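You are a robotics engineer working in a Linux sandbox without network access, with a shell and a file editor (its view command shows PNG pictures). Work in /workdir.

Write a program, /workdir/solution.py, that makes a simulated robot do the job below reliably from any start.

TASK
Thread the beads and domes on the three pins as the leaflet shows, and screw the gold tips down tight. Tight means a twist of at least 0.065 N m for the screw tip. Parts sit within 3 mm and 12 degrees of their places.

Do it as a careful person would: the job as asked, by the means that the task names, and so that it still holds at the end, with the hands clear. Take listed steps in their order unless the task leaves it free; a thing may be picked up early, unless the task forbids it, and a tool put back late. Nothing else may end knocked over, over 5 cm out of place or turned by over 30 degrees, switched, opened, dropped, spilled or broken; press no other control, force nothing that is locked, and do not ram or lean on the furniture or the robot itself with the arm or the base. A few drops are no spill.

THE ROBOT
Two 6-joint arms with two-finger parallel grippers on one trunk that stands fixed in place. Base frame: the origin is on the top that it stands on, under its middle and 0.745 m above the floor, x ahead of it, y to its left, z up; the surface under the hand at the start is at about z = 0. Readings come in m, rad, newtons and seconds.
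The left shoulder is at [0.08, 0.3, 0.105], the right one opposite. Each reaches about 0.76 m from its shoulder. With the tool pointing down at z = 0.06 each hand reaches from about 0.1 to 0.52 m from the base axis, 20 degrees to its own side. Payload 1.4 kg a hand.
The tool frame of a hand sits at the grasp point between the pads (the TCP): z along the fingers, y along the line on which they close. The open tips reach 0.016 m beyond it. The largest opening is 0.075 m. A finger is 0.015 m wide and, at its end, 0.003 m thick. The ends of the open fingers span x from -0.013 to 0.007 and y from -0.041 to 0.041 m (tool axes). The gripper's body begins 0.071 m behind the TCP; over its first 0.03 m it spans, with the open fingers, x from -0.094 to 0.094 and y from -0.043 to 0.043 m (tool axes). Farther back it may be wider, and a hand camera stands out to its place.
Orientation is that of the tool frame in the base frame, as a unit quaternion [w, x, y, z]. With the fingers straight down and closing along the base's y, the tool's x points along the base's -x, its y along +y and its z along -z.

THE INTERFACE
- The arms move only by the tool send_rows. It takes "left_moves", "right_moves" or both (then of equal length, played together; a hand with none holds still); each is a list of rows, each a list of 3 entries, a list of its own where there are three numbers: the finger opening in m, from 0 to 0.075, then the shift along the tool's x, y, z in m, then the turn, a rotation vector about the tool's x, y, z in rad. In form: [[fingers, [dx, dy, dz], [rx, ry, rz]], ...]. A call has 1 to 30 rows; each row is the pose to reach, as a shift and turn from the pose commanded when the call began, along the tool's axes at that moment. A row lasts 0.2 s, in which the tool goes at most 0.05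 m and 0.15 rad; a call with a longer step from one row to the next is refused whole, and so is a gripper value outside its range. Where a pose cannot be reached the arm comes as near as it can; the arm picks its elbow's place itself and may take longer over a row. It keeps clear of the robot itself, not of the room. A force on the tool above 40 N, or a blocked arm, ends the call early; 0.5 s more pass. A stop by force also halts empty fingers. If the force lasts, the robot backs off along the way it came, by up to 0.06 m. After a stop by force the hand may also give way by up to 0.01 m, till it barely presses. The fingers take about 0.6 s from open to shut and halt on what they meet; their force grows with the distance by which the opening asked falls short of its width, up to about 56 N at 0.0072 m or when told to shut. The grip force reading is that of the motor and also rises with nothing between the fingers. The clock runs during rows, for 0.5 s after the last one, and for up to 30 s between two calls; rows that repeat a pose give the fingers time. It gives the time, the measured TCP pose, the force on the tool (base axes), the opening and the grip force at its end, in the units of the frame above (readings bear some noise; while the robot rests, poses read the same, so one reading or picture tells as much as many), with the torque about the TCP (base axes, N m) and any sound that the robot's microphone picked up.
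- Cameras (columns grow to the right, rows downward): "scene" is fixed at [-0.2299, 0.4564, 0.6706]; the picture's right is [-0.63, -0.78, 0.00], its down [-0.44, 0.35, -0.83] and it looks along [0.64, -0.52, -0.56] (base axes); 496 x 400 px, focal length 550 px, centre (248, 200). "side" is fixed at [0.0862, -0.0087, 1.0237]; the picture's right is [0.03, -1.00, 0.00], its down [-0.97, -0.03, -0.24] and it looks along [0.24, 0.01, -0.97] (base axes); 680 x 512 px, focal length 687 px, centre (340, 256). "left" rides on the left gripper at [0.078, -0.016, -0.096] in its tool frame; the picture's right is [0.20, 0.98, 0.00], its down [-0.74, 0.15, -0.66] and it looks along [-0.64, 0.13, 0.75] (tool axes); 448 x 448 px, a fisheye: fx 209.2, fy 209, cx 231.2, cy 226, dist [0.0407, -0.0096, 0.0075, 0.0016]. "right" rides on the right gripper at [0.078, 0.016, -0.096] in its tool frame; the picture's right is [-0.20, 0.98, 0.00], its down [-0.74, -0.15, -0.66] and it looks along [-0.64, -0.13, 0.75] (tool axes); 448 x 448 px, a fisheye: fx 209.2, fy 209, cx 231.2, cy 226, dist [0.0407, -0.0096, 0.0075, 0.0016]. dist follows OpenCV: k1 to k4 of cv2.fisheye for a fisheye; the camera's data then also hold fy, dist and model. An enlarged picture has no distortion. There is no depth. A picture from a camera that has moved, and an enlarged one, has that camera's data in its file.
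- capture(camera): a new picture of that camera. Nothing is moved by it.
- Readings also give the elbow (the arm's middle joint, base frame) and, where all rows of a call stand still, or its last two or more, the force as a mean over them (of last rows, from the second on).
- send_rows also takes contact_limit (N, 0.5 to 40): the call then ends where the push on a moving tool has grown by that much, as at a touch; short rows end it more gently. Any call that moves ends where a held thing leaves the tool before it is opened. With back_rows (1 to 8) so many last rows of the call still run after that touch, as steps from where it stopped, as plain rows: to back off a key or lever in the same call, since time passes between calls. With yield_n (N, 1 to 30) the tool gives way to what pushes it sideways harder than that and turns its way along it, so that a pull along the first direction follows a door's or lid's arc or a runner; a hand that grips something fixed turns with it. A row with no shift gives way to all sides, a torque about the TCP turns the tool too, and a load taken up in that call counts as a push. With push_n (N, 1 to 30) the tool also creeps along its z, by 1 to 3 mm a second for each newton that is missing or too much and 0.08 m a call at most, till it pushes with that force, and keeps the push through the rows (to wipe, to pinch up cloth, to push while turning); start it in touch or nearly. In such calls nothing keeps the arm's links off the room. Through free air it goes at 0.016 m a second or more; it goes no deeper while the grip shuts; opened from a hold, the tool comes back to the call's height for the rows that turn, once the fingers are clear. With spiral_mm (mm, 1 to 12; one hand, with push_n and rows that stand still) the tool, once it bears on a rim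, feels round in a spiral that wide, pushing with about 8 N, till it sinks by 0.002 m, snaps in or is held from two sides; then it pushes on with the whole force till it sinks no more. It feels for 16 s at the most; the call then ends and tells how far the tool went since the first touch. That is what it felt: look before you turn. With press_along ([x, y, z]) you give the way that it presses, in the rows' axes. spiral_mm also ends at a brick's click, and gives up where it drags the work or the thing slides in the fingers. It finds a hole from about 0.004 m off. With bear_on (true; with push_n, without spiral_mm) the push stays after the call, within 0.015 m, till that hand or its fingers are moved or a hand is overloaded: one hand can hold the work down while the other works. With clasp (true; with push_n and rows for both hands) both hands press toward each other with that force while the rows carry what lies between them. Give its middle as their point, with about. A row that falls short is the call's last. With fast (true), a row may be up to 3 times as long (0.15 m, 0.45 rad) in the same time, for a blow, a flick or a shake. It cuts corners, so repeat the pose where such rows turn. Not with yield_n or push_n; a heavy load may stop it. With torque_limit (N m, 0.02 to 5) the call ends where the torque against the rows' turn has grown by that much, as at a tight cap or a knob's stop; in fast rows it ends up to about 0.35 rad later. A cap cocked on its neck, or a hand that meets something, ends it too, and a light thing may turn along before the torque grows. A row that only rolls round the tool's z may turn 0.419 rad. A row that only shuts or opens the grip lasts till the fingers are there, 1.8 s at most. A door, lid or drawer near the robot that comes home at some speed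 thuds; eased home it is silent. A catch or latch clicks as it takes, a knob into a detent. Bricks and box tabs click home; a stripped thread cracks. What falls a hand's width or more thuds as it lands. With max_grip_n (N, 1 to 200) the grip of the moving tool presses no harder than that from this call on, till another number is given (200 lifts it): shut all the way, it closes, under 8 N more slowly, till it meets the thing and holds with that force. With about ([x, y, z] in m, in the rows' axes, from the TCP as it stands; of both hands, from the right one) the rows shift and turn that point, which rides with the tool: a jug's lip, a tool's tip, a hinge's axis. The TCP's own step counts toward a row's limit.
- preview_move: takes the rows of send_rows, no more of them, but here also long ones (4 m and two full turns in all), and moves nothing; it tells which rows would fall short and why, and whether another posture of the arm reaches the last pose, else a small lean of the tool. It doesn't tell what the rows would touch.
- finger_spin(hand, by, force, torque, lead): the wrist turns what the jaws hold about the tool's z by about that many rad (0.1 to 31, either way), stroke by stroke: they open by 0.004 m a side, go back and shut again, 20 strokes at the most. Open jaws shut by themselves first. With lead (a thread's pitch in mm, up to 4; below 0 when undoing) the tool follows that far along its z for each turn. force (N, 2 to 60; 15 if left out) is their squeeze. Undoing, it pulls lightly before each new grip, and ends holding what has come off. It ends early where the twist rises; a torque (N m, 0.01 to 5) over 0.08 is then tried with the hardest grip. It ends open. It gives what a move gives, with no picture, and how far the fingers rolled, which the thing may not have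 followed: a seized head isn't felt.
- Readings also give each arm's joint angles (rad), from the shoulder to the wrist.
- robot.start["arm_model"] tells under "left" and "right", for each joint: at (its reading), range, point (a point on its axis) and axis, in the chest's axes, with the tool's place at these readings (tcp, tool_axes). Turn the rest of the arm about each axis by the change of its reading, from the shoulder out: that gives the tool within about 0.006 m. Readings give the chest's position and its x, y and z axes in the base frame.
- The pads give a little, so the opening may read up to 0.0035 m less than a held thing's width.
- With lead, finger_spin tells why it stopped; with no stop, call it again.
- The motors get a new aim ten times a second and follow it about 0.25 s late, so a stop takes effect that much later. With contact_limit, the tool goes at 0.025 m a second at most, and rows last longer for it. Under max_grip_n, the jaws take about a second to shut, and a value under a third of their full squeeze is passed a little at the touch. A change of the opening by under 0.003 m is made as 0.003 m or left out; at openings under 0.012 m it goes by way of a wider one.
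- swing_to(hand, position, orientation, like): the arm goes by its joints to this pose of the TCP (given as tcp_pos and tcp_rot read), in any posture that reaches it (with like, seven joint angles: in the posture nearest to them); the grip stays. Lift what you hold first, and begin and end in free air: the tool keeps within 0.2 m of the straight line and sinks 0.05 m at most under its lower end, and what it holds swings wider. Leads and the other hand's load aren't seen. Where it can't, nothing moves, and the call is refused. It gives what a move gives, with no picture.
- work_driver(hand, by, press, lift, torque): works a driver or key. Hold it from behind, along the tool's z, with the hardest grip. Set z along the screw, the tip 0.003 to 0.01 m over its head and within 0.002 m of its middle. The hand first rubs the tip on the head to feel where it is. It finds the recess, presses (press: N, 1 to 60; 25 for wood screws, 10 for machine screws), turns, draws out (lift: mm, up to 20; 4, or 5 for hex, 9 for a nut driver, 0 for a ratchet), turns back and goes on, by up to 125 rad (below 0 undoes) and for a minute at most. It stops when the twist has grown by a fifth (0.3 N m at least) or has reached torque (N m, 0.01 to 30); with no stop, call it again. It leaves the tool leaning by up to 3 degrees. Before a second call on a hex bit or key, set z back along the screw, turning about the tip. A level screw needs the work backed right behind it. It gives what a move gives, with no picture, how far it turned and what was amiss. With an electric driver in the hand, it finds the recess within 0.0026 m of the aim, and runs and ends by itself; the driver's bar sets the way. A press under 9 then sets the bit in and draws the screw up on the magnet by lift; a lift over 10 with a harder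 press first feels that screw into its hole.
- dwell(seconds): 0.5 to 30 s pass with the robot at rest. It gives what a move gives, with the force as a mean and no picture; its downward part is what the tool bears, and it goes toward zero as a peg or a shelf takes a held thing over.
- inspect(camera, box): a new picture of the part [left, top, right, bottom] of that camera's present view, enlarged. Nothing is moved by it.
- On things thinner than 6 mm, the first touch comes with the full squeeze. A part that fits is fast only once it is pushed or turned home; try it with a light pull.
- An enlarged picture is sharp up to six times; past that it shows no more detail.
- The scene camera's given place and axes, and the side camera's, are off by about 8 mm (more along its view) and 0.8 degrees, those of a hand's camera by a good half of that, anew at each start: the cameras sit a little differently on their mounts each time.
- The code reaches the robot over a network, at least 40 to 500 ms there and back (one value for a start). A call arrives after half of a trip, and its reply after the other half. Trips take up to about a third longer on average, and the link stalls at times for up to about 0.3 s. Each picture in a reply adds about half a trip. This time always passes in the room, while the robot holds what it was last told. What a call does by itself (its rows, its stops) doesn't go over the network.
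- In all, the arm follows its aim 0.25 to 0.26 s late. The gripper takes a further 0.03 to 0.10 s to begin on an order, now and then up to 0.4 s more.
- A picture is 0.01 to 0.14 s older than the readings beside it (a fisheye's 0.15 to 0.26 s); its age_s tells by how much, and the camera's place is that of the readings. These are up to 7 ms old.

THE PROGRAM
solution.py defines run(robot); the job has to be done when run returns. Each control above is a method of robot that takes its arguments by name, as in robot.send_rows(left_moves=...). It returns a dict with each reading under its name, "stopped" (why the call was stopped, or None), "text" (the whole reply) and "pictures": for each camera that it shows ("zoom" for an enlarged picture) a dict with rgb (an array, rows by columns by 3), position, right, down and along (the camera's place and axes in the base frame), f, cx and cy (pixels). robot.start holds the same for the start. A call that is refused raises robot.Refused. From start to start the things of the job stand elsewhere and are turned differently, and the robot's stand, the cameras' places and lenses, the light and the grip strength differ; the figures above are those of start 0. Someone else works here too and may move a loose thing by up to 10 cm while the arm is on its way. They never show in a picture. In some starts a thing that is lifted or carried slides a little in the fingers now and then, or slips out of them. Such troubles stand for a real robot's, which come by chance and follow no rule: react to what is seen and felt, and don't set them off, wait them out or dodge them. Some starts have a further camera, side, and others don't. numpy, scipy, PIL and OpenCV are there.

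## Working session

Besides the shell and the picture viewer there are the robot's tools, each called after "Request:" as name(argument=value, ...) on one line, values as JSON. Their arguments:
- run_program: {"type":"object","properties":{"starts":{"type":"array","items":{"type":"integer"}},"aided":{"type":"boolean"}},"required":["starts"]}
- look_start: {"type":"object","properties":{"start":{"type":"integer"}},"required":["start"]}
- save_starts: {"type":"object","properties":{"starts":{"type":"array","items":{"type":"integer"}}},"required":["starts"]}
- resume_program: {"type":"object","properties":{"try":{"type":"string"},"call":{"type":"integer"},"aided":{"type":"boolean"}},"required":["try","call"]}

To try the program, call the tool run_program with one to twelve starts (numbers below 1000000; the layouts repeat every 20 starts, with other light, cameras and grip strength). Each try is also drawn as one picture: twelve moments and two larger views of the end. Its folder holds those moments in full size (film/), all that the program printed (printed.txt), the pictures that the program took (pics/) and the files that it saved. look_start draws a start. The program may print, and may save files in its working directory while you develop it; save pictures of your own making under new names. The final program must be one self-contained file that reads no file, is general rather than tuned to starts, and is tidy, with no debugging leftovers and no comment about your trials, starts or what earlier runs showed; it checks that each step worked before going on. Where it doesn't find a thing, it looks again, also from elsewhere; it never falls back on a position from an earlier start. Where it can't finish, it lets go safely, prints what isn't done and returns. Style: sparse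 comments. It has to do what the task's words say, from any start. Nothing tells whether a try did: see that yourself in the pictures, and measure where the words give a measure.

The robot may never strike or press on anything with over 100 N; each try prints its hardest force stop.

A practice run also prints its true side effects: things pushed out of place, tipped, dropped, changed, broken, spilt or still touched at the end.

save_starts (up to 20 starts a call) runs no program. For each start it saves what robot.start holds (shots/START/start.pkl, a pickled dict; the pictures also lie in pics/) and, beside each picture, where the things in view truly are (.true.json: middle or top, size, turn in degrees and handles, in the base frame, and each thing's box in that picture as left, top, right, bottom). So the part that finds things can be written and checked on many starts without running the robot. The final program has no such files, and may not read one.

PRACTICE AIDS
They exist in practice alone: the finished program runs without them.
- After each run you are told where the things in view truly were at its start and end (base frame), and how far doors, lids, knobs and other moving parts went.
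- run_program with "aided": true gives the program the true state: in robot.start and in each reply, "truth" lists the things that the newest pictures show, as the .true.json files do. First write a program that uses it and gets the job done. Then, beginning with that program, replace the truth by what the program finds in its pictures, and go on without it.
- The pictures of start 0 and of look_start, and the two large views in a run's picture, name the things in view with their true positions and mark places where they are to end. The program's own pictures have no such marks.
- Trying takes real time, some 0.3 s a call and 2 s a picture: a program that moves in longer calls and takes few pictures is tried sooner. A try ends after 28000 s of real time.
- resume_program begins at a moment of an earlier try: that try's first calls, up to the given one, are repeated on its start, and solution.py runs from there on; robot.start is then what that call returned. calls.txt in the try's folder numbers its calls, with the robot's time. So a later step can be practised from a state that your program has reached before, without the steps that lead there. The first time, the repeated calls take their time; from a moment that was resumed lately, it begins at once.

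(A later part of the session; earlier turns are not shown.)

View /workdir/viz/m_side0.jpg

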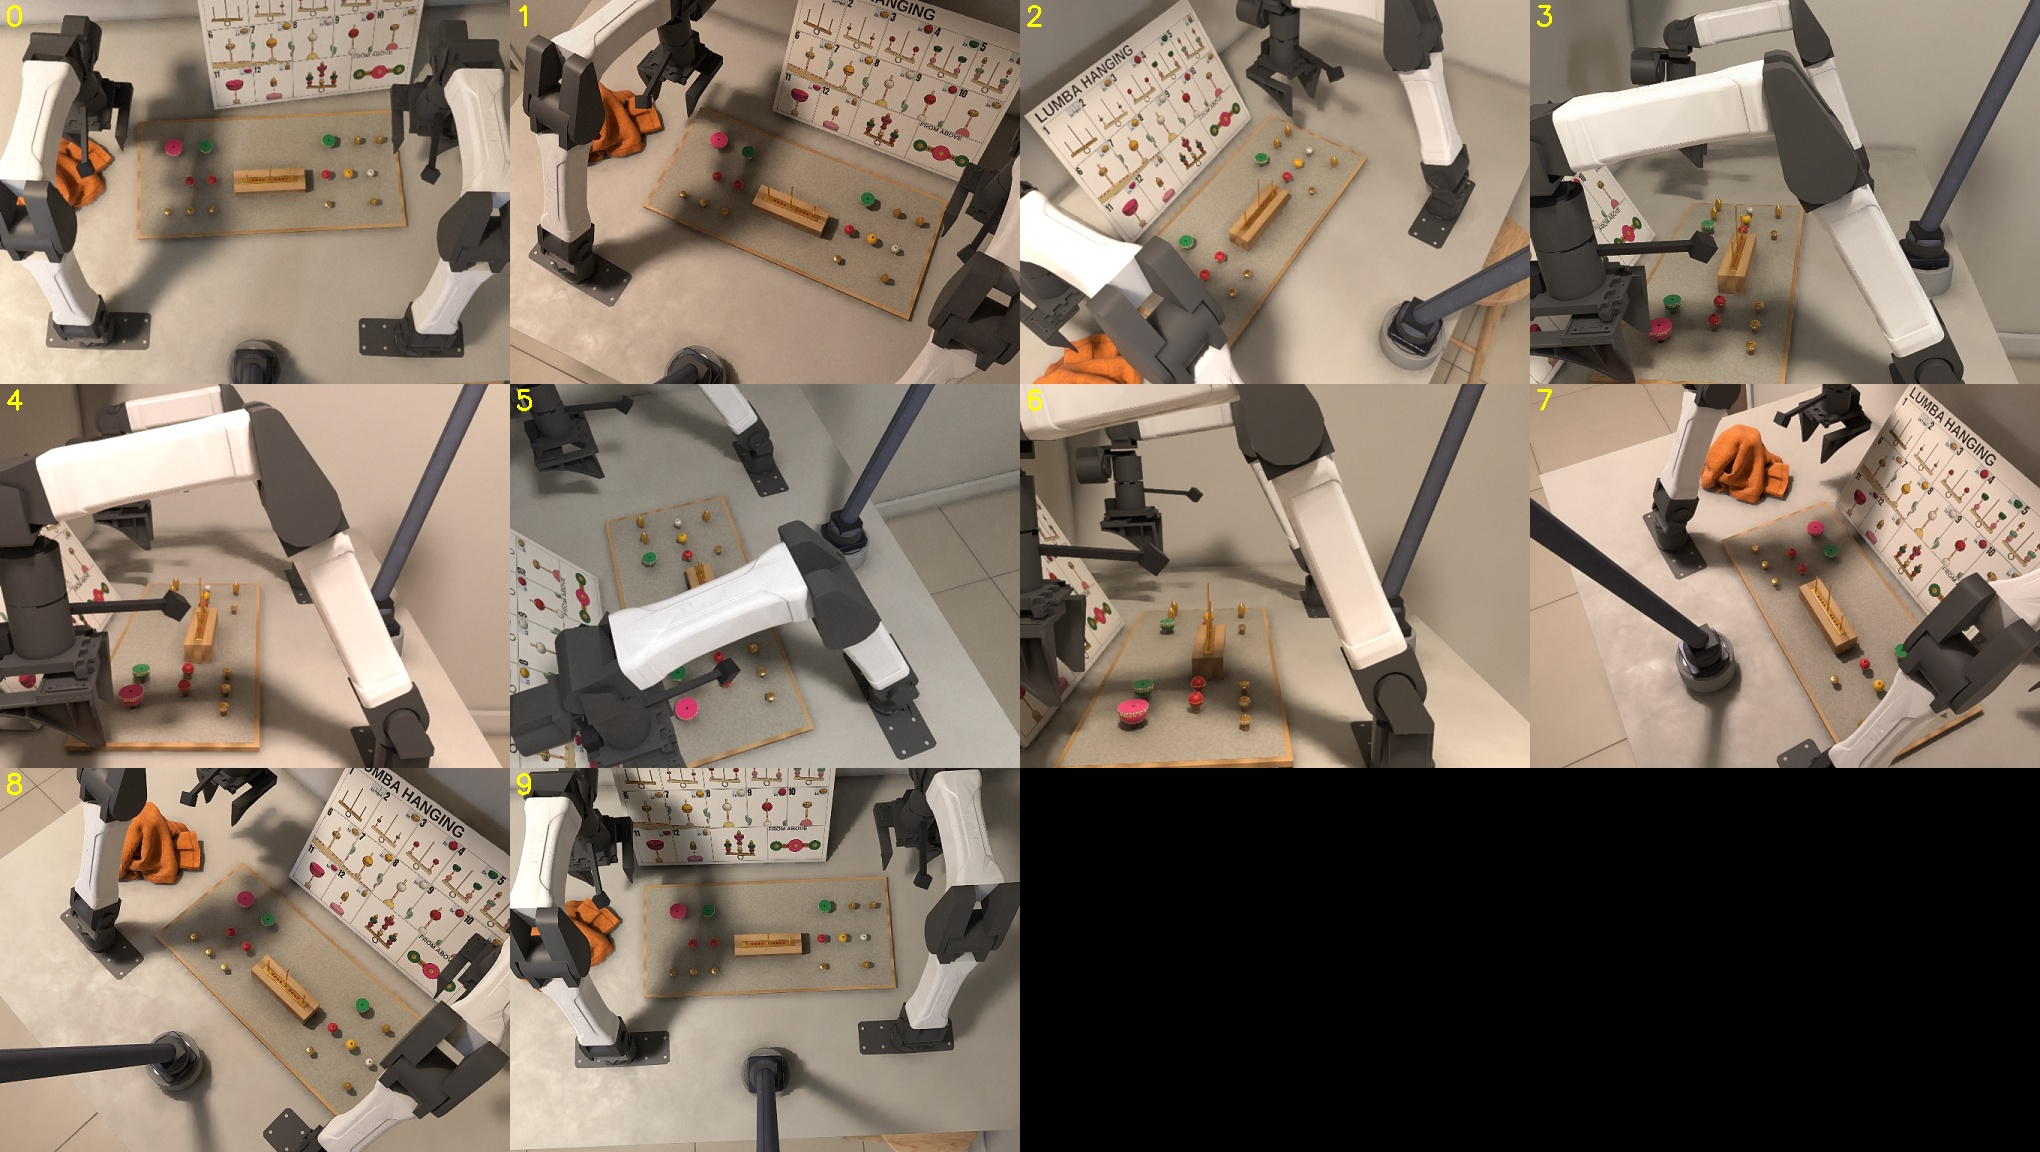

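View /workdir/viz/m_scene0.jpg

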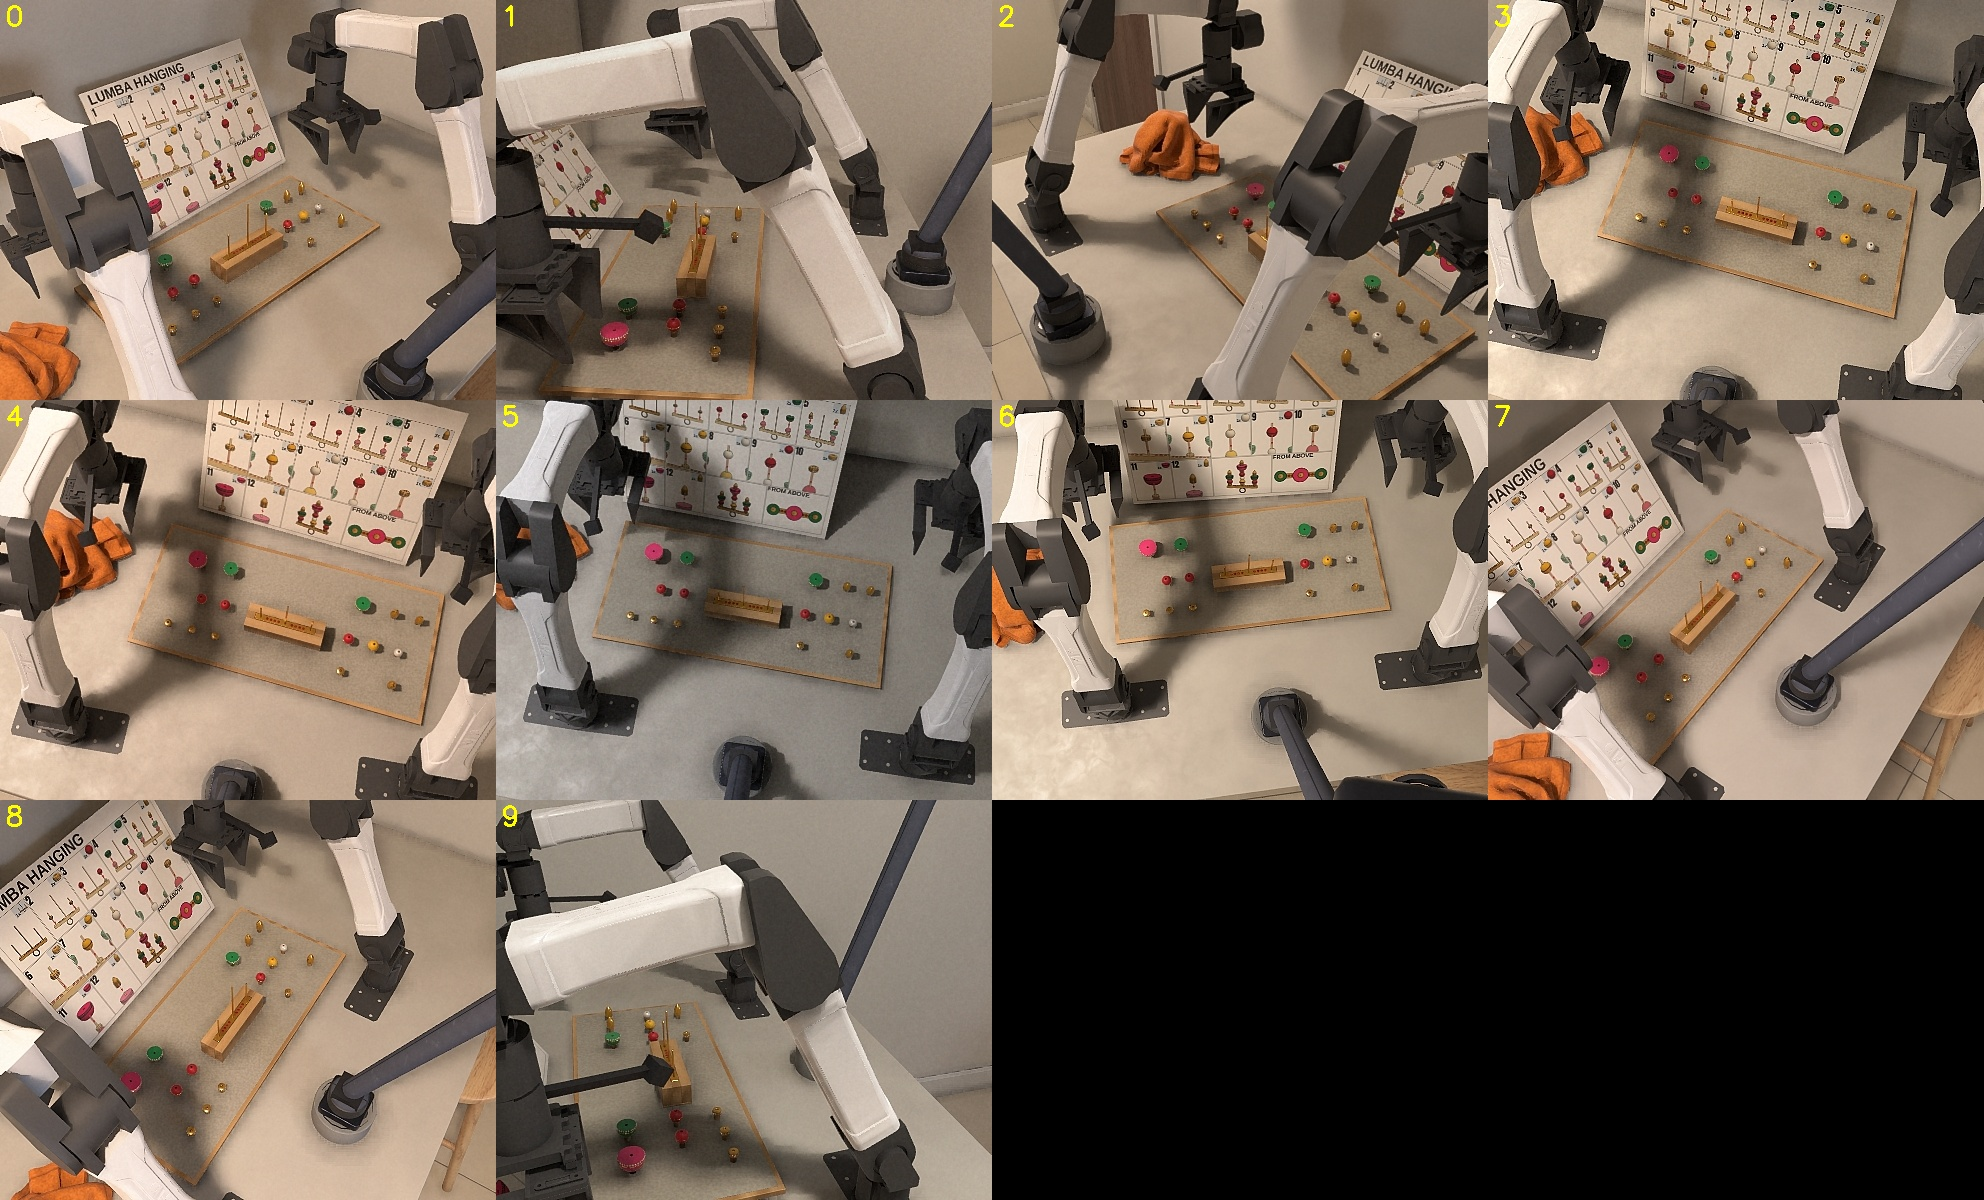

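```bash
cd /workdir; cat > dev/lay.py <<'E'
import json,glob,numpy as np
for s in range(20):
    T={}
    for f in glob.glob(f'shots/{s}/pics/*.true.json'):
        for t in json.load(open(f))['things']:
            T[(t['name'],tuple(t['centre']))]=t
    names=set(k[0] for k in T)
    P=[t for t in T.values() if 'yaw' in t and t['name'] in('spacer bead','silk bead','pearl bead','small dome','large dome','screw tip')]
    c=np.mean([t['centre'] for t in P],0); yaw=np.radians(P[0]['yaw']+90)
    R=np.array([[np.cos(yaw),-np.sin(yaw)],[np.sin(yaw),np.cos(yaw)]])
    L=sorted([(t['name'],*np.round((np.array(t['centre'][:2])-c[:2])@R*1000).astype(int).tolist()) for t in P])
    print(s,len(P),np.round(c,3),set(t['yaw'] for t in P),names-set(t['name'] for t in P))
    if s<4: print(L)
E
python3 dev/lay.py
cat > solution.py <<'E'
import numpy as np, cv2
def run(robot):
    r=robot.inspect(camera='side',box=[260,0,420,150])
    print({k:v for k,v in r['pictures']['zoom'].items() if k!='rgb'}, r['pictures']['zoom']['rgb'].shape, r['text'])
    robot.inspect(camera='side',box=[400,0,570,150])
    robot.inspect(camera='scene',box=[75,40,290,220])
    robot.inspect(camera='scene',box=[75,70,175,150])
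    robot.inspect(camera='scene',box=[165,40,265,120])
    robot.inspect(camera='scene',box=[200,210,300,290])
    robot.inspect(camera='scene',box=[250,170,350,250])
    r=robot.inspect(camera='right',box=[260,40,448,200])
    print({k:v for k,v in r['pictures']['zoom'].items() if k!='rgb'}, r['pictures']['zoom']['rgb'].shape, r['text'])
    r=robot.inspect(camera='right',box=[330,80,405,155])
    print({k:v for k,v in r['pictures']['zoom'].items() if k!='rgb'}, r['pictures']['zoom']['rgb'].shape, r['text'])
    print(robot.start.get('truth'))
    r=robot.send_rows(right_moves=[[0.075,[0,0,-0.03],[0,0,0]]])
    print(r.keys(), r['text'], r['pictures'].keys())
E
```

```text
0 15 [ 0.37  -0.04   0.027] {-86.0} {'orange t-shirt'}
[('large dome', 66, 208), ('pearl bead', -3, -187), ('screw tip', -63, -187), ('screw tip', 67, -212), ('screw tip', 67, -167), ('silk bead', -4, 133), ('silk bead', -4, 178), ('silk bead', -3, -142), ('silk bead', -3, -97), ('small dome', 67, -107), ('small dome', 67, 143), ('spacer bead', -64, 178), ('spacer bead', -64, 223), ('spacer bead', -63, -98), ('spacer bead', -63, 133)]
1 15 [ 0.356 -0.013  0.027] {-85.0} {'orange t-shirt'}
[('large dome', 65, 209), ('pearl bead', -3, -187), ('screw tip', -62, -188), ('screw tip', 67, -167), ('screw tip', 68, -211), ('silk bead', -5, 178), ('silk bead', -4, 133), ('silk bead', -3, -142), ('silk bead', -3, -97), ('small dome', 65, 143), ('small dome', 68, -107), ('spacer bead', -64, 133), ('spacer bead', -64, 178), ('spacer bead', -64, 223), ('spacer bead', -63, -97)]
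2 15 [ 0.358 -0.08   0.027] {-89.0} {'orange t-shirt'}
[('large dome', 68, 208), ('pearl bead', -4, -187), ('screw tip', -64, -186), ('screw tip', 65, -213), ('screw tip', 66, -168), ('silk bead', -5, -142), ('silk bead', -4, -97), ('silk bead', -3, 133), ('silk bead', -2, 178), ('small dome', 66, -108), ('small dome', 67, 143), ('spacer bead', -64, -96), ('spacer bead', -63, 134), ('spacer bead', -62, 179), ('spacer bead', -62, 224)]
3 15 [ 0.321 -0.04   0.027] {-96.0} {'orange t-shirt'}
[('large dome', 65, 209), ('pearl bead', -2, -187), ('screw tip', -61, -188), ('screw tip', 68, -211), ('screw tip', 68, -167), ('silk bead', -5, 133), ('silk bead', -4, 178), ('silk bead', -3, -97), ('silk bead', -2, -142), ('small dome', 66, 144), ('small dome', 68, -107), ('spacer bead', -65, 177), ('spacer bead', -65, 222), ('spacer bead', -64, 133), ('spacer bead', -63, -97)]
4 15 [ 0.303 -0.06   0.027] {-96.0} {'orange t-shirt'}
5 15 [0.294 0.018 0.027] {-93.0} {'orange t-shirt'}
6 15 [0.288 0.005 0.027] {-89.0} {'orange t-shirt'}
7 15 [ 0.244 -0.048  0.027] {-93.0} {'orange t-shirt'}
8 15 [ 0.254 -0.064  0.027] {-90.0} {'orange t-shirt'}
9 15 [ 0.277 -0.036  0.027] {-90.0} {'orange t-shirt'}
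10 15 [0.351 0.121 0.027] {-84.0} {'lumba bar'}
11 15 [ 0.275 -0.035  0.027] {-91.0} {'orange t-shirt'}
12 15 [ 0.273 -0.029  0.027] {-95.0} {'orange t-shirt'}
13 15 [ 0.27  -0.06   0.027] {-87.0} {'orange t-shirt'}
14 15 [ 0.283 -0.045  0.027] {-86.0} {'orange t-shirt'}
15 15 [ 0.305 -0.05   0.027] {-88.0} {'orange t-shirt'}
16 15 [ 0.316 -0.031  0.027] {-84.0} {'orange t-shirt'}
17 15 [0.354 0.108 0.027] {-85.0} {'lumba bar'}
18 15 [ 0.335 -0.08   0.027] {-89.0} {'orange t-shirt'}
19 15 [0.353 0.008 0.027] {-84.0} {'orange t-shirt'}
```

Request:
run_program(starts=[0], aided=true)

```text
start 0: the program ran to its end; ended at 3 s after 10 calls; force stops 0; side effects: none; picture: runs/003_start0/film.png
truly, at the start (base frame, m): spacer bead middle [0.298, 0.088, 0.023], turned -86.0 degrees; silk bead middle [0.357, 0.092, 0.028], turned -86.0 degrees; small dome middle [0.427, 0.107, 0.027], turned -86.0 degrees; spacer bead middle [0.294, 0.133, 0.023], turned -86.0 degrees; silk bead middle [0.354, 0.137, 0.028], turned -86.0 degrees; small dome middle [0.444, -0.142, 0.027], turned -86.0 degrees; spacer bead middle [0.291, 0.178, 0.023], turned -86.0 degrees; silk bead middle [0.377, -0.182, 0.028], turned -86.0 degrees; pearl bead middle [0.38, -0.227, 0.026], turned -86.0 degrees; silk bead middle [0.374, -0.137, 0.028], turned -86.0 degrees; spacer bead middle [0.314, -0.142, 0.023], turned -86.0 degrees; large dome middle [0.422, 0.172, 0.028], turned -86.0 degrees; screw tip middle [0.449, -0.202, 0.03], turned -86.0 degrees; screw tip middle [0.452, -0.247, 0.03], turned -86.0 degrees; screw tip middle [0.32, -0.231, 0.03], turned -86.0 degrees; orange t-shirt middle [0.347, 0.417, 0.032], its own corners (two of the hem, then the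 upper outer ends) [[0.269, 0.407, 0.001], [0.34, 0.42, 0.001], [0.403, 0.322, 0.001], [0.287, 0.489, 0.001]], the middle of its top edge [0.433, 0.4, 0.005], 20% lying open
truly, at the end (base frame, m): spacer bead middle [0.298, 0.088, 0.023], turned -86.0 degrees; silk bead middle [0.357, 0.092, 0.028], turned -86.0 degrees; small dome middle [0.427, 0.107, 0.027], turned -86.0 degrees; spacer bead middle [0.294, 0.133, 0.023], turned -86.0 degrees; silk bead middle [0.354, 0.137, 0.028], turned -86.0 degrees; small dome middle [0.444, -0.142, 0.027], turned -86.0 degrees; spacer bead middle [0.291, 0.178, 0.023], turned -86.0 degrees; silk bead middle [0.377, -0.182, 0.028], turned -86.0 degrees; pearl bead middle [0.38, -0.227, 0.026], turned -86.0 degrees; silk bead middle [0.374, -0.137, 0.028], turned -86.0 degrees; spacer bead middle [0.314, -0.142, 0.023], turned -86.0 degrees; large dome middle [0.422, 0.172, 0.028], turned -86.0 degrees; screw tip middle [0.449, -0.202, 0.03], turned -86.0 degrees; screw tip middle [0.452, -0.247, 0.03], turned -86.0 degrees; screw tip middle [0.32, -0.231, 0.03], turned -86.0 degrees; orange t-shirt middle [0.347, 0.417, 0.032], its own corners (two of the hem, then the upper outer ends) [[0.269, 0.407, 0.001], [0.34, 0.42, 0.001], [0.403, 0.322, 0.001], [0.287, 0.489, 0.001]], the middle of its top edge [0.433, 0.4, 0.005], 20% lying open
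ead', 'centre': [0.314, -0.142, 0.023], 'size': [0.013, 0.013, 0.008], 'yaw': -86.0, 'tilt': 0, 'foot_top_z': [0.019, 0.027]}, {'name': 'large dome', 'centre': [0.422, 0.172, 0.028], 'size': [0.034, 0.033, 0.019], 'yaw': -86.0, 'tilt': 0, 'foot_top_z': [0.019, 0.038]}, {'name': 'screw tip', 'centre': [0.449, -0.202, 0.03], 'size': [0.013, 0.013, 0.022], 'yaw': -86.0, 'tilt': 0, 'foot_top_z': [0.019, 0.041]}, {'name': 'screw tip', 'centre': [0.452, -0.247, 0.03], 'size': [0.013, 0.013, 0.022], 'yaw': -86.0, 'tilt': 0, 'foot_top_z': [0.019, 0.041]}, {'name': 'screw tip', 'centre': [0.32, -0.231, 0.03], 'size': [0.013, 0.013, 0.022], 'yaw': -86.0, 'tilt': 0, 'foot_top_z': [0.019, 0.041]}, {'name': 'orange t-shirt', 'centre': [0.347, 0.417, 0.032], 'corners': [[0.243, 0.46, 0.004], [0.403, 0.302, 0.008], [0.449, 0.379, 0.002], [0.27, 0.511, 0.004]], 'top_z': 0.111, 'own_corners': [[0.269, 0.407, 0.001], [0.34, 0.42, 0.001], [0.403, 0.322, 0.001], [0.287, 0.489, 0.001]], 'lies_open': 0.2, 'neck': [0.433, 0.4, 0.005]}]
dict_keys(['stopped', 'text', 'time_s', 'left_tcp_pos', 'left_tcp_rot', 'left_wrist_force', 'left_wrist_torque', 'left_grip_width', 'left_finger_force', 'left_joint angles', 'left_elbow', 'right_tcp_pos', 'right_tcp_rot', 'right_wrist_force', 'right_wrist_torque', 'right_grip_width', 'right_finger_force', 'right_joint angles', 'right_elbow', 'right hand out of reach, approached as far as the arm can', "right joints allow a turn about the tool's z of", 'chest position', 'chest axes', 'truth', 'pictures']) time_s: 2.7
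left_tcp_pos: [0.3972, 0.2933, 0.1189]
left_tcp_rot: [-0.004, -0.001, 1.0, -0.006]
left_wrist_force: [0.4, -0.2, -0.2]
left_wrist_torque: [0.0, 0.02, 0.0]
left_grip_width: 0.075
left_finger_force: 0.0
left_joint angles: [0.012, 0.433, 0.0, 1.321, 1.395, 1.559, 0.014]
left_elbow: [0.1911, 0.2979, 0.345]
right_tcp_pos: [0.3994, -0.2937, 0.1491]
right_tcp_rot: [0.005, 0.002, 1.0, 0.007]
right_wrist_force: [-4.7, 0.0, -2.3]
right_wrist_torque: [0.01, -0.07, 0.01]
right_grip_width: 0.075
right_finger_force: 0.0
right_joint angles: [0.01, 0.442, 0.0, 1.187, 1.503, 1.557, 0.014]
right_elbow: [0.1932, -0.2989, 0.344]
right hand out of reach, approached as far as the arm can: row 1 (row 1: joint 4 at its end (1 is at the shoulder); short by 0.004 m and 0.0 rad)
right joints allow a turn about the tool's z of: [2.094, -2.094]
chest position: [-0.0001, -0.0001, 0.1049]
chest axes: [[1.0, 0.0, 0.0], [0.0, 1.0, 0.0], [0.0, 0.0, 1.0]] dict_keys([])
```

```bash
cd /workdir; ls -R runs/003_start0; cut -c1-600 runs/003_start0/printed.txt | head -40; cat runs/003_start0/calls.txt; cat shots/10/pics/*.true.json | python3 -c "
import sys,re
s=sys.stdin.read()
print(set(re.findall(r'\{\"name\": \"lumba bar.*?\}',s)))"; cat shots/17/pics/*.true.json | python3 -c "
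import sys,re
s=sys.stdin.read()
print(set(re.findall(r'\{\"name\": \"lumba bar.*?\}',s)))"
```

```text
runs/003_start0:
calls.txt
film
film.png
pics
printed.txt
solution.py

runs/003_start0/film:
00_0s.png
01_0s.png
02_0s.png
03_0s.png
04_0s.png
05_0s.png
06_3s.png
07_3s.png
08_3s.png
09_3s.png
10_3s.png
11_3s.png

runs/003_start0/pics:
000_left.json
000_left.png
000_right.json
000_right.png
000_scene.json
000_scene.png
000_side.json
000_side.png
001_zoom.json
001_zoom.png
002_zoom.json
002_zoom.png
003_zoom.json
003_zoom.png
004_zoom.json
004_zoom.png
005_zoom.json
005_zoom.png
006_zoom.json
006_zoom.png
007_zoom.json
007_zoom.png
008_zoom.json
008_zoom.png
009_zoom.json
009_zoom.png
{'position': array([ 0.0862, -0.0087,  1.0237]), 'right': array([ 0.0265, -0.9996,  0.    ]), 'down': array([-0.97  , -0.0257, -0.2416]), 'along': array([ 0.2416,  0.0064, -0.9704]), 'f': 2344.3, 'cx': 340.0, 'cy': 873.8, 'age_s': 0.053} (512, 680, 3) 3.41 times; it has an f, cx and cy of its own
{'position': array([ 0.3192, -0.2778,  0.2231]), 'right': array([0.2074, 0.9782, 0.0115]), 'down': array([ 0.7462, -0.1658,  0.6448]), 'along': array([ 0.6326, -0.1251, -0.7644]), 'f': 221.9, 'cx': -28.1, 'cy': 475.7, 'age_s': 0.176} (448, 448, 3) 1.06 times; it has an f, cx and cy of its own
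{'position': array([ 0.3192, -0.2778,  0.2231]), 'right': array([0.2074, 0.9782, 0.0115]), 'down': array([ 0.7462, -0.1658,  0.6448]), 'along': array([ 0.6326, -0.1251, -0.7644]), 'f': 576.7, 'cx': -303.2, 'cy': 648.6, 'age_s': 0.153} (448, 448, 3) 2.76 times; it has an f, cx and cy of its own
[{'name': 'spacer bead', 'centre': [0.298, 0.088, 0.023], 'size': [0.013, 0.013, 0.008], 'yaw': -86.0, 'tilt': 0, 'foot_top_z': [0.019, 0.027]}, {'name': 'silk bead', 'centre': [0.357, 0.092, 0.028], 'size': [0.019, 0.018, 0.017], 'yaw': -86.0, 'tilt': 0, 'foot_top_z': [0.019, 0.036]}, {'name': 'small dome', 'centre': [0.427, 0.107, 0.027], 'size': [0.026, 0.026, 0.016], 'yaw': -86.0, 'tilt': 0, 'foot_top_z': [0.019, 0.035]}, {'name': 'spacer bead', 'centre': [0.294, 0.133, 0.023], 'size': [0.013, 0.013, 0.008], 'yaw': -86.0, 'tilt': 0, 'foot_top_z': [0.019, 0.027]}, {'name': 'silk bead', 'cen
dict_keys(['stopped', 'text', 'time_s', 'left_tcp_pos', 'left_tcp_rot', 'left_wrist_force', 'left_wrist_torque', 'left_grip_width', 'left_finger_force', 'left_joint angles', 'left_elbow', 'right_tcp_pos', 'right_tcp_rot', 'right_wrist_force', 'right_wrist_torque', 'right_grip_width', 'right_finger_force', 'right_joint angles', 'right_elbow', 'right hand out of reach, approached as far as the arm can', "right joints allow a turn about the tool's z of", 'chest position', 'chest axes', 'truth', 'pictures']) time_s: 2.7
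left_tcp_pos: [0.3972, 0.2933, 0.1189]
left_tcp_rot: [-0.004, -0.001, 1.0, -0.006]
left_wrist_force: [0.4, -0.2, -0.2]
left_wrist_torque: [0.0, 0.02, 0.0]
left_grip_width: 0.075
left_finger_force: 0.0
left_joint angles: [0.012, 0.433, 0.0, 1.321, 1.395, 1.559, 0.014]
left_elbow: [0.1911, 0.2979, 0.345]
right_tcp_pos: [0.3994, -0.2937, 0.1491]
right_tcp_rot: [0.005, 0.002, 1.0, 0.007]
right_wrist_force: [-4.7, 0.0, -2.3]
right_wrist_torque: [0.01, -0.07, 0.01]
right_grip_width: 0.075
right_finger_force: 0.0
right_joint angles: [0.01, 0.442, 0.0, 1.187, 1.503, 1.557, 0.014]
right_elbow: [0.1932, -0.2989, 0.344]
right hand out of reach, approached as far as the arm can: row 1 (row 1: joint 4 at its end (1 is at the shoulder); short by 0.004 m and 0.0 rad)
right joints allow a turn about the tool's z of: [2.094, -2.094]
chest position: [-0.0001, -0.0001, 0.1049]
chest axes: [[1.0, 0.0, 0.0], [0.0, 1.0, 0.0], [0.0, 0.0, 1.0]] dict_keys([])
1 0.1 s inspect
2 0.3 s inspect
3 0.5 s inspect
4 0.7 s inspect
5 0.9 s inspect
6 1.1 s inspect
7 1.4 s inspect
8 1.6 s inspect
9 1.8 s inspect
10 2.7 s send_rows
{'{"name": "lumba bar", "centre": [0.336, 0.138, 0.076], "size": [0.11, 0.012, 0.12], "yaw": -84.0, "tilt": 0, "foot_top_z": [0.016, 0.136], "box": [-7, 55, 115, 127]}', '{"name": "lumba bar", "centre": [0.336, 0.138, 0.076], "size": [0.11, 0.012, 0.12], "yaw": -84.0, "tilt": 0, "foot_top_z": [0.016, 0.136], "box": [211, 201, 239, 268]}', '{"name": "lumba bar", "centre": [0.336, 0.138, 0.076], "size": [0.11, 0.012, 0.12], "yaw": -84.0, "tilt": 0, "foot_top_z": [0.016, 0.136]}', '{"name": "lumba bar", "centre": [0.336, 0.138, 0.076], "size": [0.11, 0.012, 0.12], "yaw": -84.0, "tilt": 0, "foot_top_z": [0.016, 0.136], "box": [366, 251, 387, 327]}'}
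{'{"name": "lumba bar", "centre": [0.339, 0.125, 0.076], "size": [0.11, 0.012, 0.12], "yaw": -85.0, "tilt": 0, "foot_top_z": [0.016, 0.136], "box": [-7, 51, 118, 124]}', '{"name": "lumba bar", "centre": [0.339, 0.125, 0.076], "size": [0.11, 0.012, 0.12], "yaw": -85.0, "tilt": 0, "foot_top_z": [0.016, 0.136], "box": [220, 224, 232, 255]}', '{"name": "lumba bar", "centre": [0.339, 0.125, 0.076], "size": [0.11, 0.012, 0.12], "yaw": -85.0, "tilt": 0, "foot_top_z": [0.016, 0.136]}', '{"name": "lumba bar", "centre": [0.339, 0.125, 0.076], "size": [0.11, 0.012, 0.12], "yaw": -85.0, "tilt": 0, "foot_top_z": [0.016, 0.136], "box": [291, 229, 358, 270]}'}
```

```bash
cd /workdir; cat > dev/tile.py <<'E'
import sys,cv2,numpy as np
out=sys.argv[1]; n=int(sys.argv[2]); w=int(sys.argv[3]); ims=[]
for f in sys.argv[4:]:
    im=cv2.imread(f); h=int(round(w*im.shape[0]/im.shape[1])); im=cv2.resize(im,(w,h),interpolation=cv2.INTER_AREA if w<im.shape[1] else cv2.INTER_CUBIC)
    cv2.putText(im,f.split('/')[-1][:-4],(3,14),0,0.45,(0,255,255),1); ims.append(im)
H=max(i.shape[0] for i in ims); ims=[np.pad(i,((0,H-i.shape[0]),(0,0),(0,0))) for i in ims]
while len(ims)%n: ims.append(ims[0]*0)
cv2.imwrite(out,np.vstack([np.hstack(ims[i:i+n]) for i in range(0,len(ims),n)]))
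E
python3 dev/tile.py viz/a.png 3 620 runs/003_start0/pics/00[1-9]_zoom.png
```

```text
(no output)
```

View /workdir/viz/a.png

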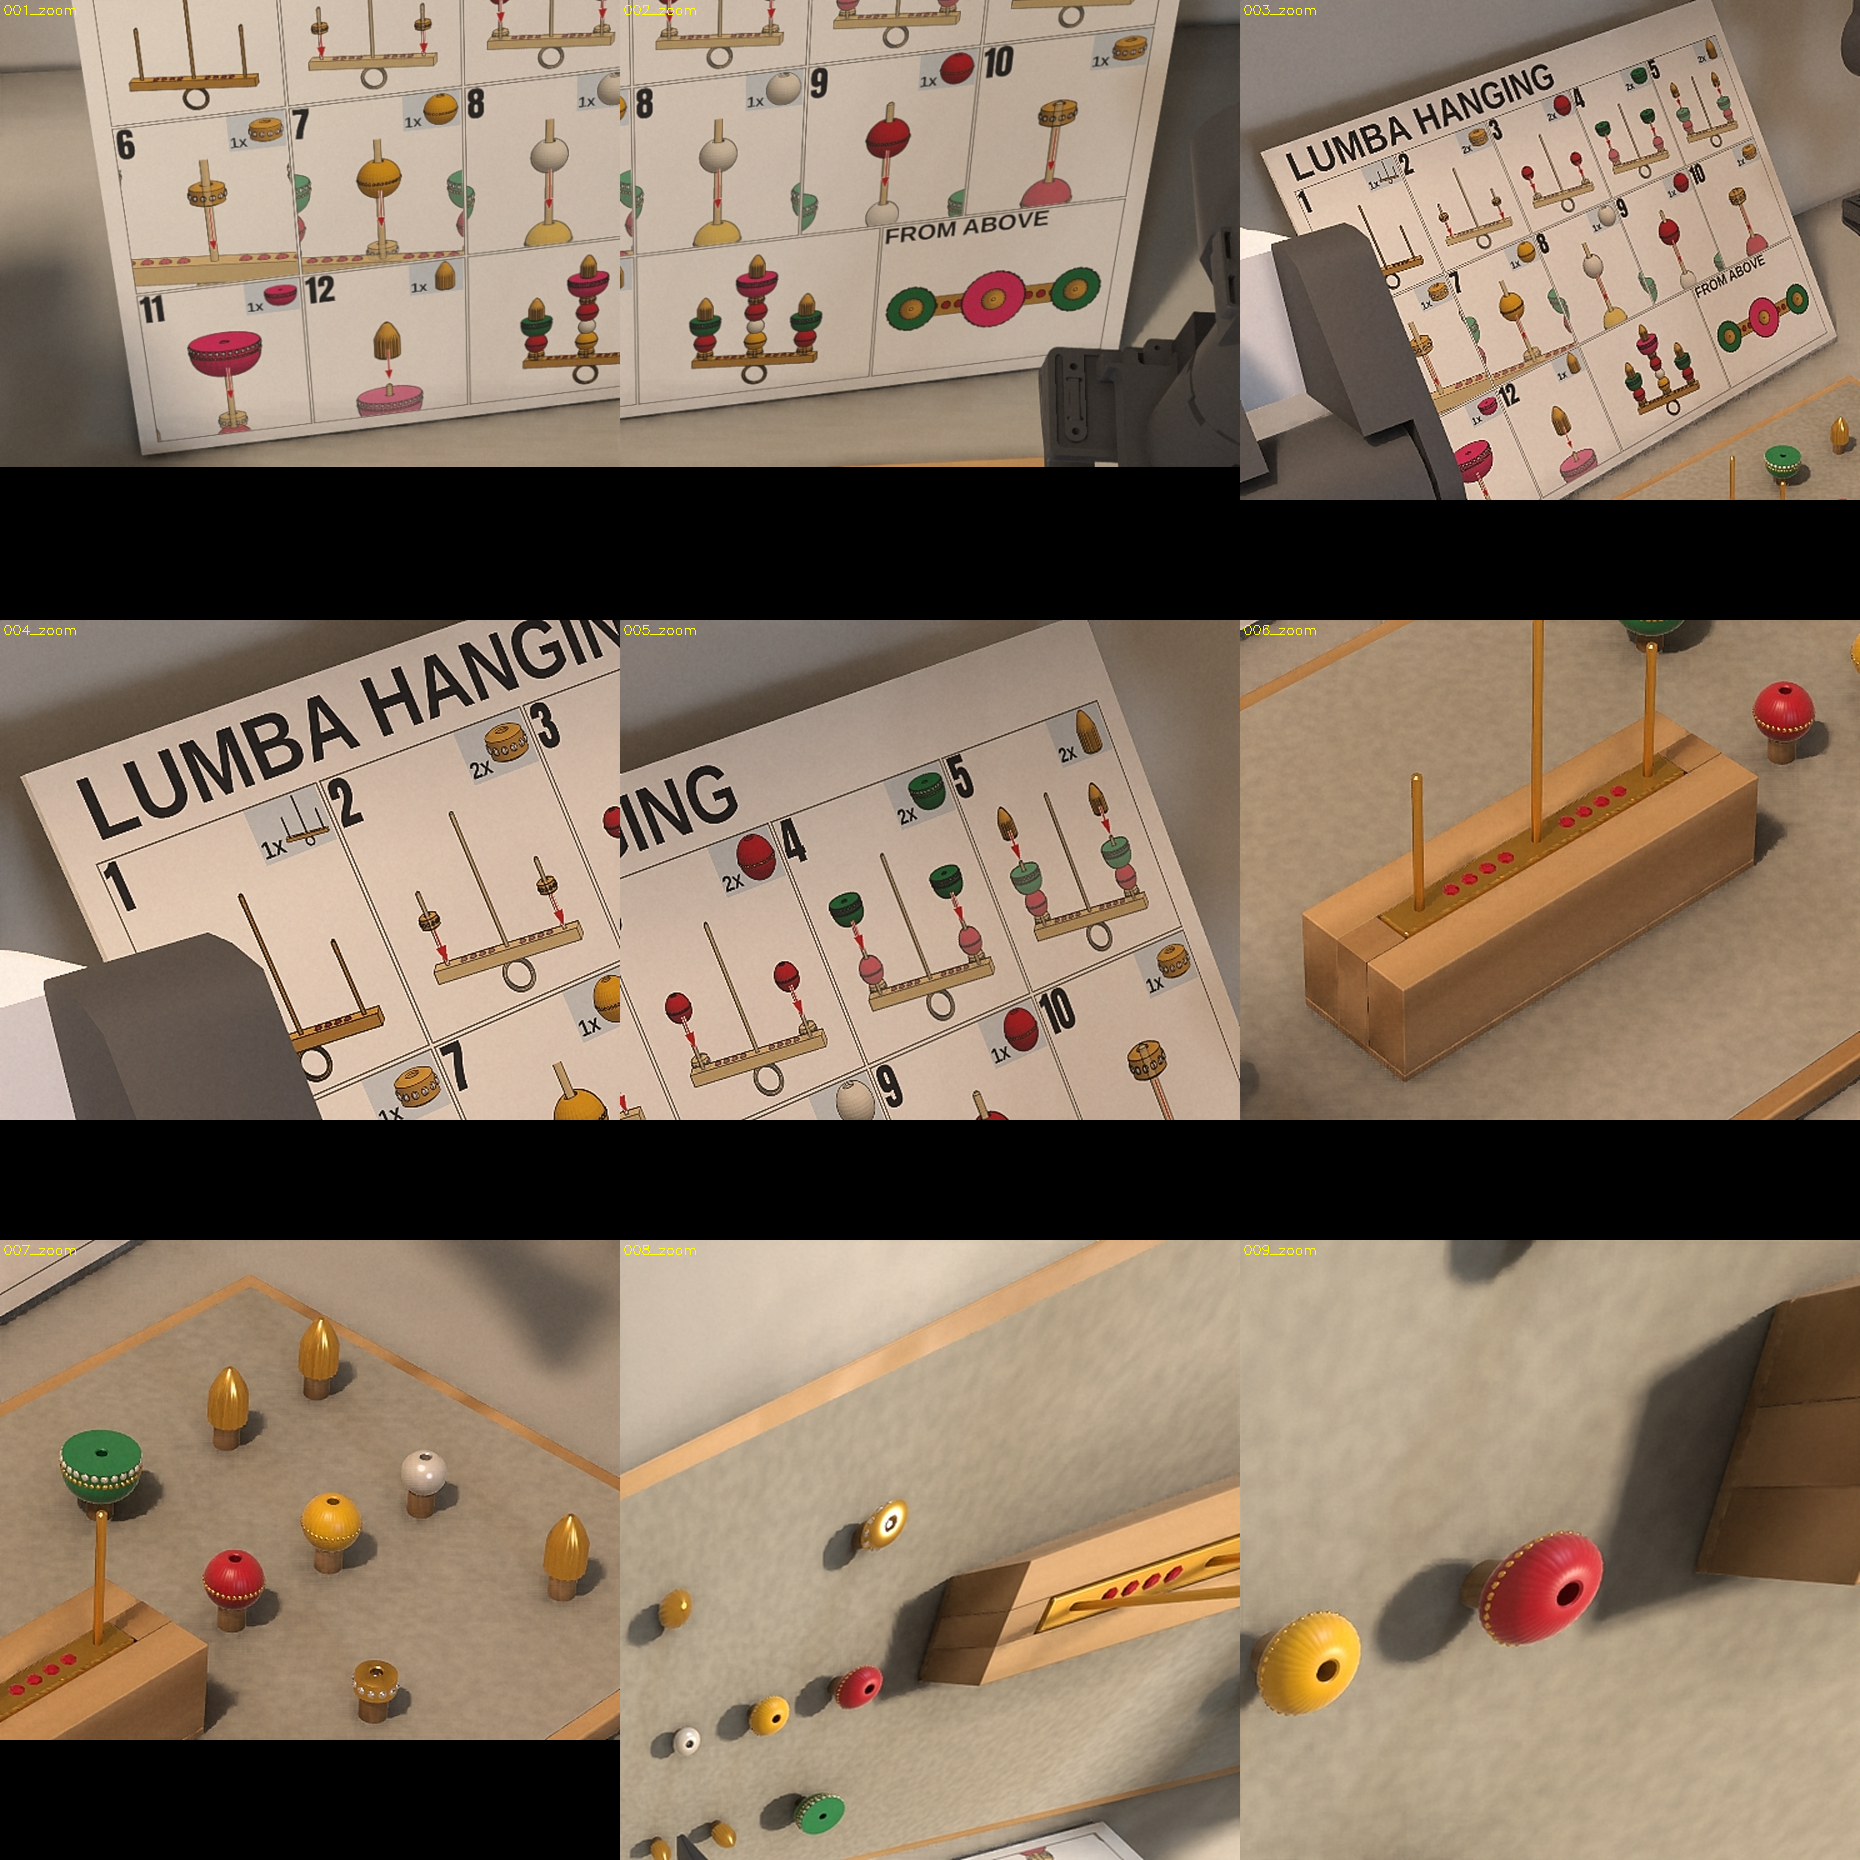

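View /workdir/runs/003_start0/film.png

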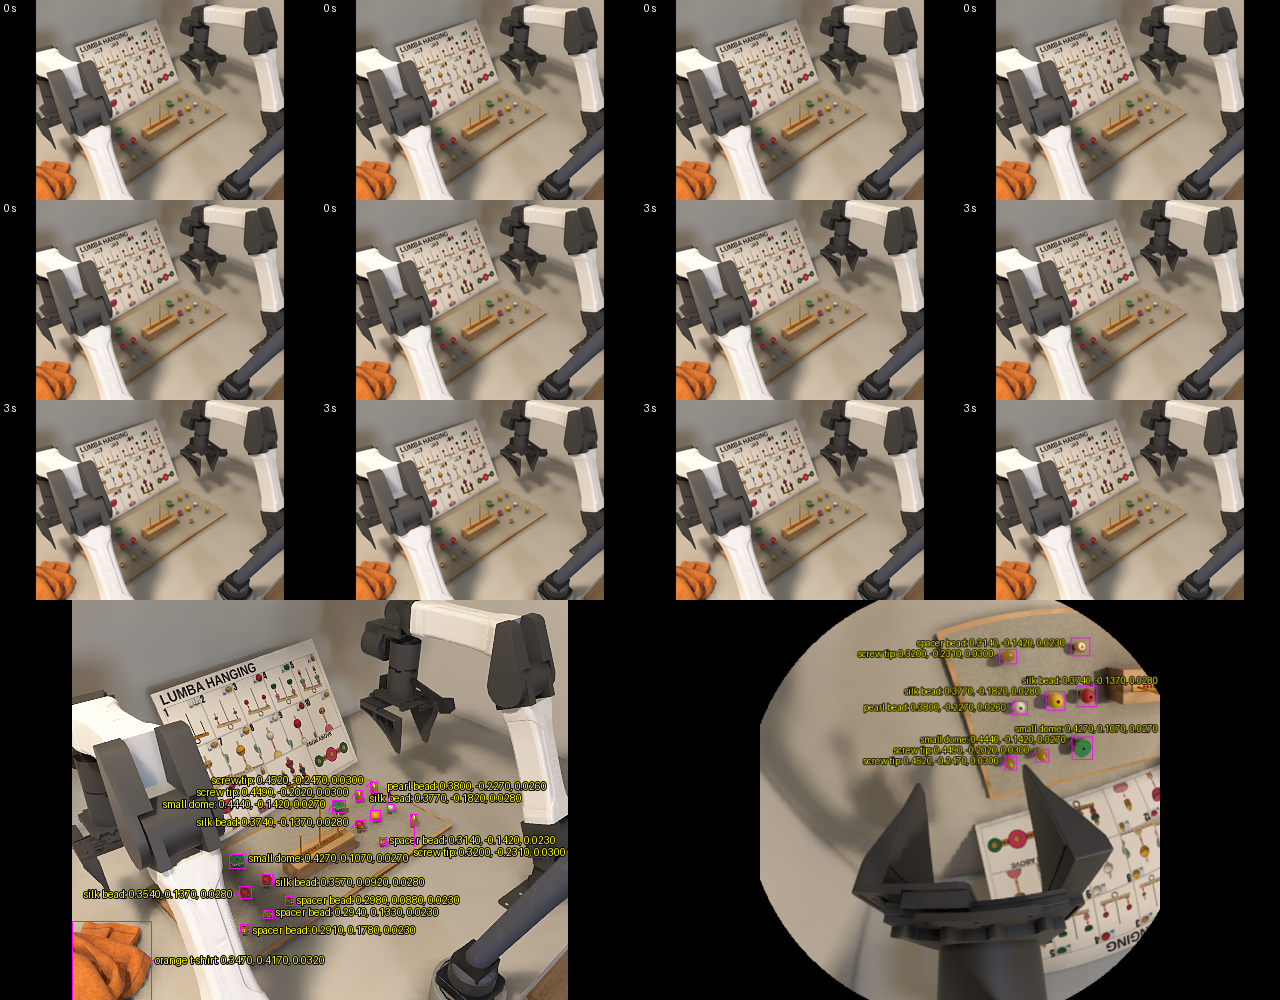

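```bash
cd /workdir; cat > dev/kin.py <<'E'
import pickle,numpy as np
from scipy.spatial.transform import Rotation as Rot
from scipy.optimize import least_squares
class Kin:
    def __init__(s,m,chest):
        k=[0,1,3,4,5,6]
        s.at=np.array(m['at'])[k]; s.rng=np.array(m['range'])[k]; s.pt=np.array(m['point'])[k]+chest
        s.ax=np.array(m['axis'])[k]; s.ax/=np.linalg.norm(s.ax,axis=1)[:,None]
        s.tcp=np.array(m['tcp'])+chest; s.R=Rot.from_matrix(np.array(m['tool_axes']).T).as_matrix()
    def fk(s,q):
        R=np.eye(3);t=np.zeros(3)
        for a,p,d in zip(s.ax,s.pt,np.asarray(q)-s.at):
            r=Rot.from_rotvec(a*d).as_matrix(); t=t+R@(p-r@p); R=R@r
        return R@s.tcp+t,R@s.R
    def ik(s,p,R,q0=None):
        f=lambda q:(lambda a,b:np.r_[a-p,0.2*Rot.from_matrix(b@R.T).as_rotvec()])(*s.fk(q))
        r=least_squares(f,s.at if q0 is None else q0,bounds=(s.rng[:,0],s.rng[:,1]))
        return r.x,np.linalg.norm(r.fun)
def tool(az,tilt):
    return (Rot.from_euler('z',az)*Rot.from_euler('y',np.pi-tilt)).as_matrix()
if __name__=='__main__':
    d=pickle.load(open('shots/0/start.pkl','rb'))
    K=Kin(d['arm_model']['left'],np.array(d['chest position']))
    print(K.fk(K.at))
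    for r in (0.2,0.25,0.3,0.33,0.36,0.39,0.42,0.45,0.5):
        row=[]
        for tilt in (0,5,10,15,20,25,30,40):
            lo,hi=0,0.4
            for i in range(9):
                z=(lo+hi)/2
                q,e=K.ik(np.array([0.06+r,0.3,z]),tool(0,np.radians(tilt)))
                if e<2e-4: lo=z
                else: hi=z
            row.append(round(lo,3))
        print(r,row)
    rng=np.random.default_rng(0); S=set()
    for i in range(100):
        q,e=K.ik(np.array([0.06+0.41,0.3,0.155]),tool(rng.uniform(-3,3),0),rng.uniform(K.rng[:,0],K.rng[:,1]))
        if e<5e-3: print(np.round(q,2),e)
E
python3 dev/kin.py
```

```text
(array([0.3968, 0.2936, 0.119 ]), array([[-0.99997612, -0.00208984, -0.00658759],
       [-0.00200997,  0.99992469, -0.01210697],
       [ 0.00661239, -0.01209344, -0.99990501]]))
0.2 [0.179, 0.195, 0.213, 0.231, 0.25, 0.27, 0.291, 0.336]
0.25 [0.179, 0.198, 0.218, 0.238, 0.259, 0.281, 0.304, 0.351]
0.3 [0.169, 0.191, 0.214, 0.237, 0.259, 0.283, 0.306, 0.355]
0.33 [0.157, 0.182, 0.206, 0.23, 0.255, 0.28, 0.304, 0.352]
0.36 [0.141, 0.169, 0.195, 0.221, 0.247, 0.272, 0.298, 0.347]
0.39 [0.12, 0.151, 0.18, 0.208, 0.234, 0.261, 0.288, 0.338]
0.42 [0.091, 0.127, 0.159, 0.188, 0.218, 0.245, 0.273, 0.324]
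0.45 [0.051, 0.093, 0.13, 0.163, 0.195, 0.224, 0.253, 0.305]
0.5 [0, 0, 0.047, 0.095, 0.135, 0.171, 0.204, 0.263]
[-0.1   0.49  1.09  1.54  1.57  1.83] 0.0041183357986131885
[ 0.1   0.47  1.13  1.54  1.57 -2.06] 0.001921833183122155
[ 0.1   0.49  1.09  1.54  1.57 -1.83] 0.004119390817219671
[-0.1   0.49  1.09  1.54  1.57  1.83] 0.004156005508139272
[-0.11  0.5   1.09  1.54  1.57  1.82] 0.004216452599127366
[-0.1   0.47  1.12  1.54  1.57  2.01] 0.002308776067286643
```

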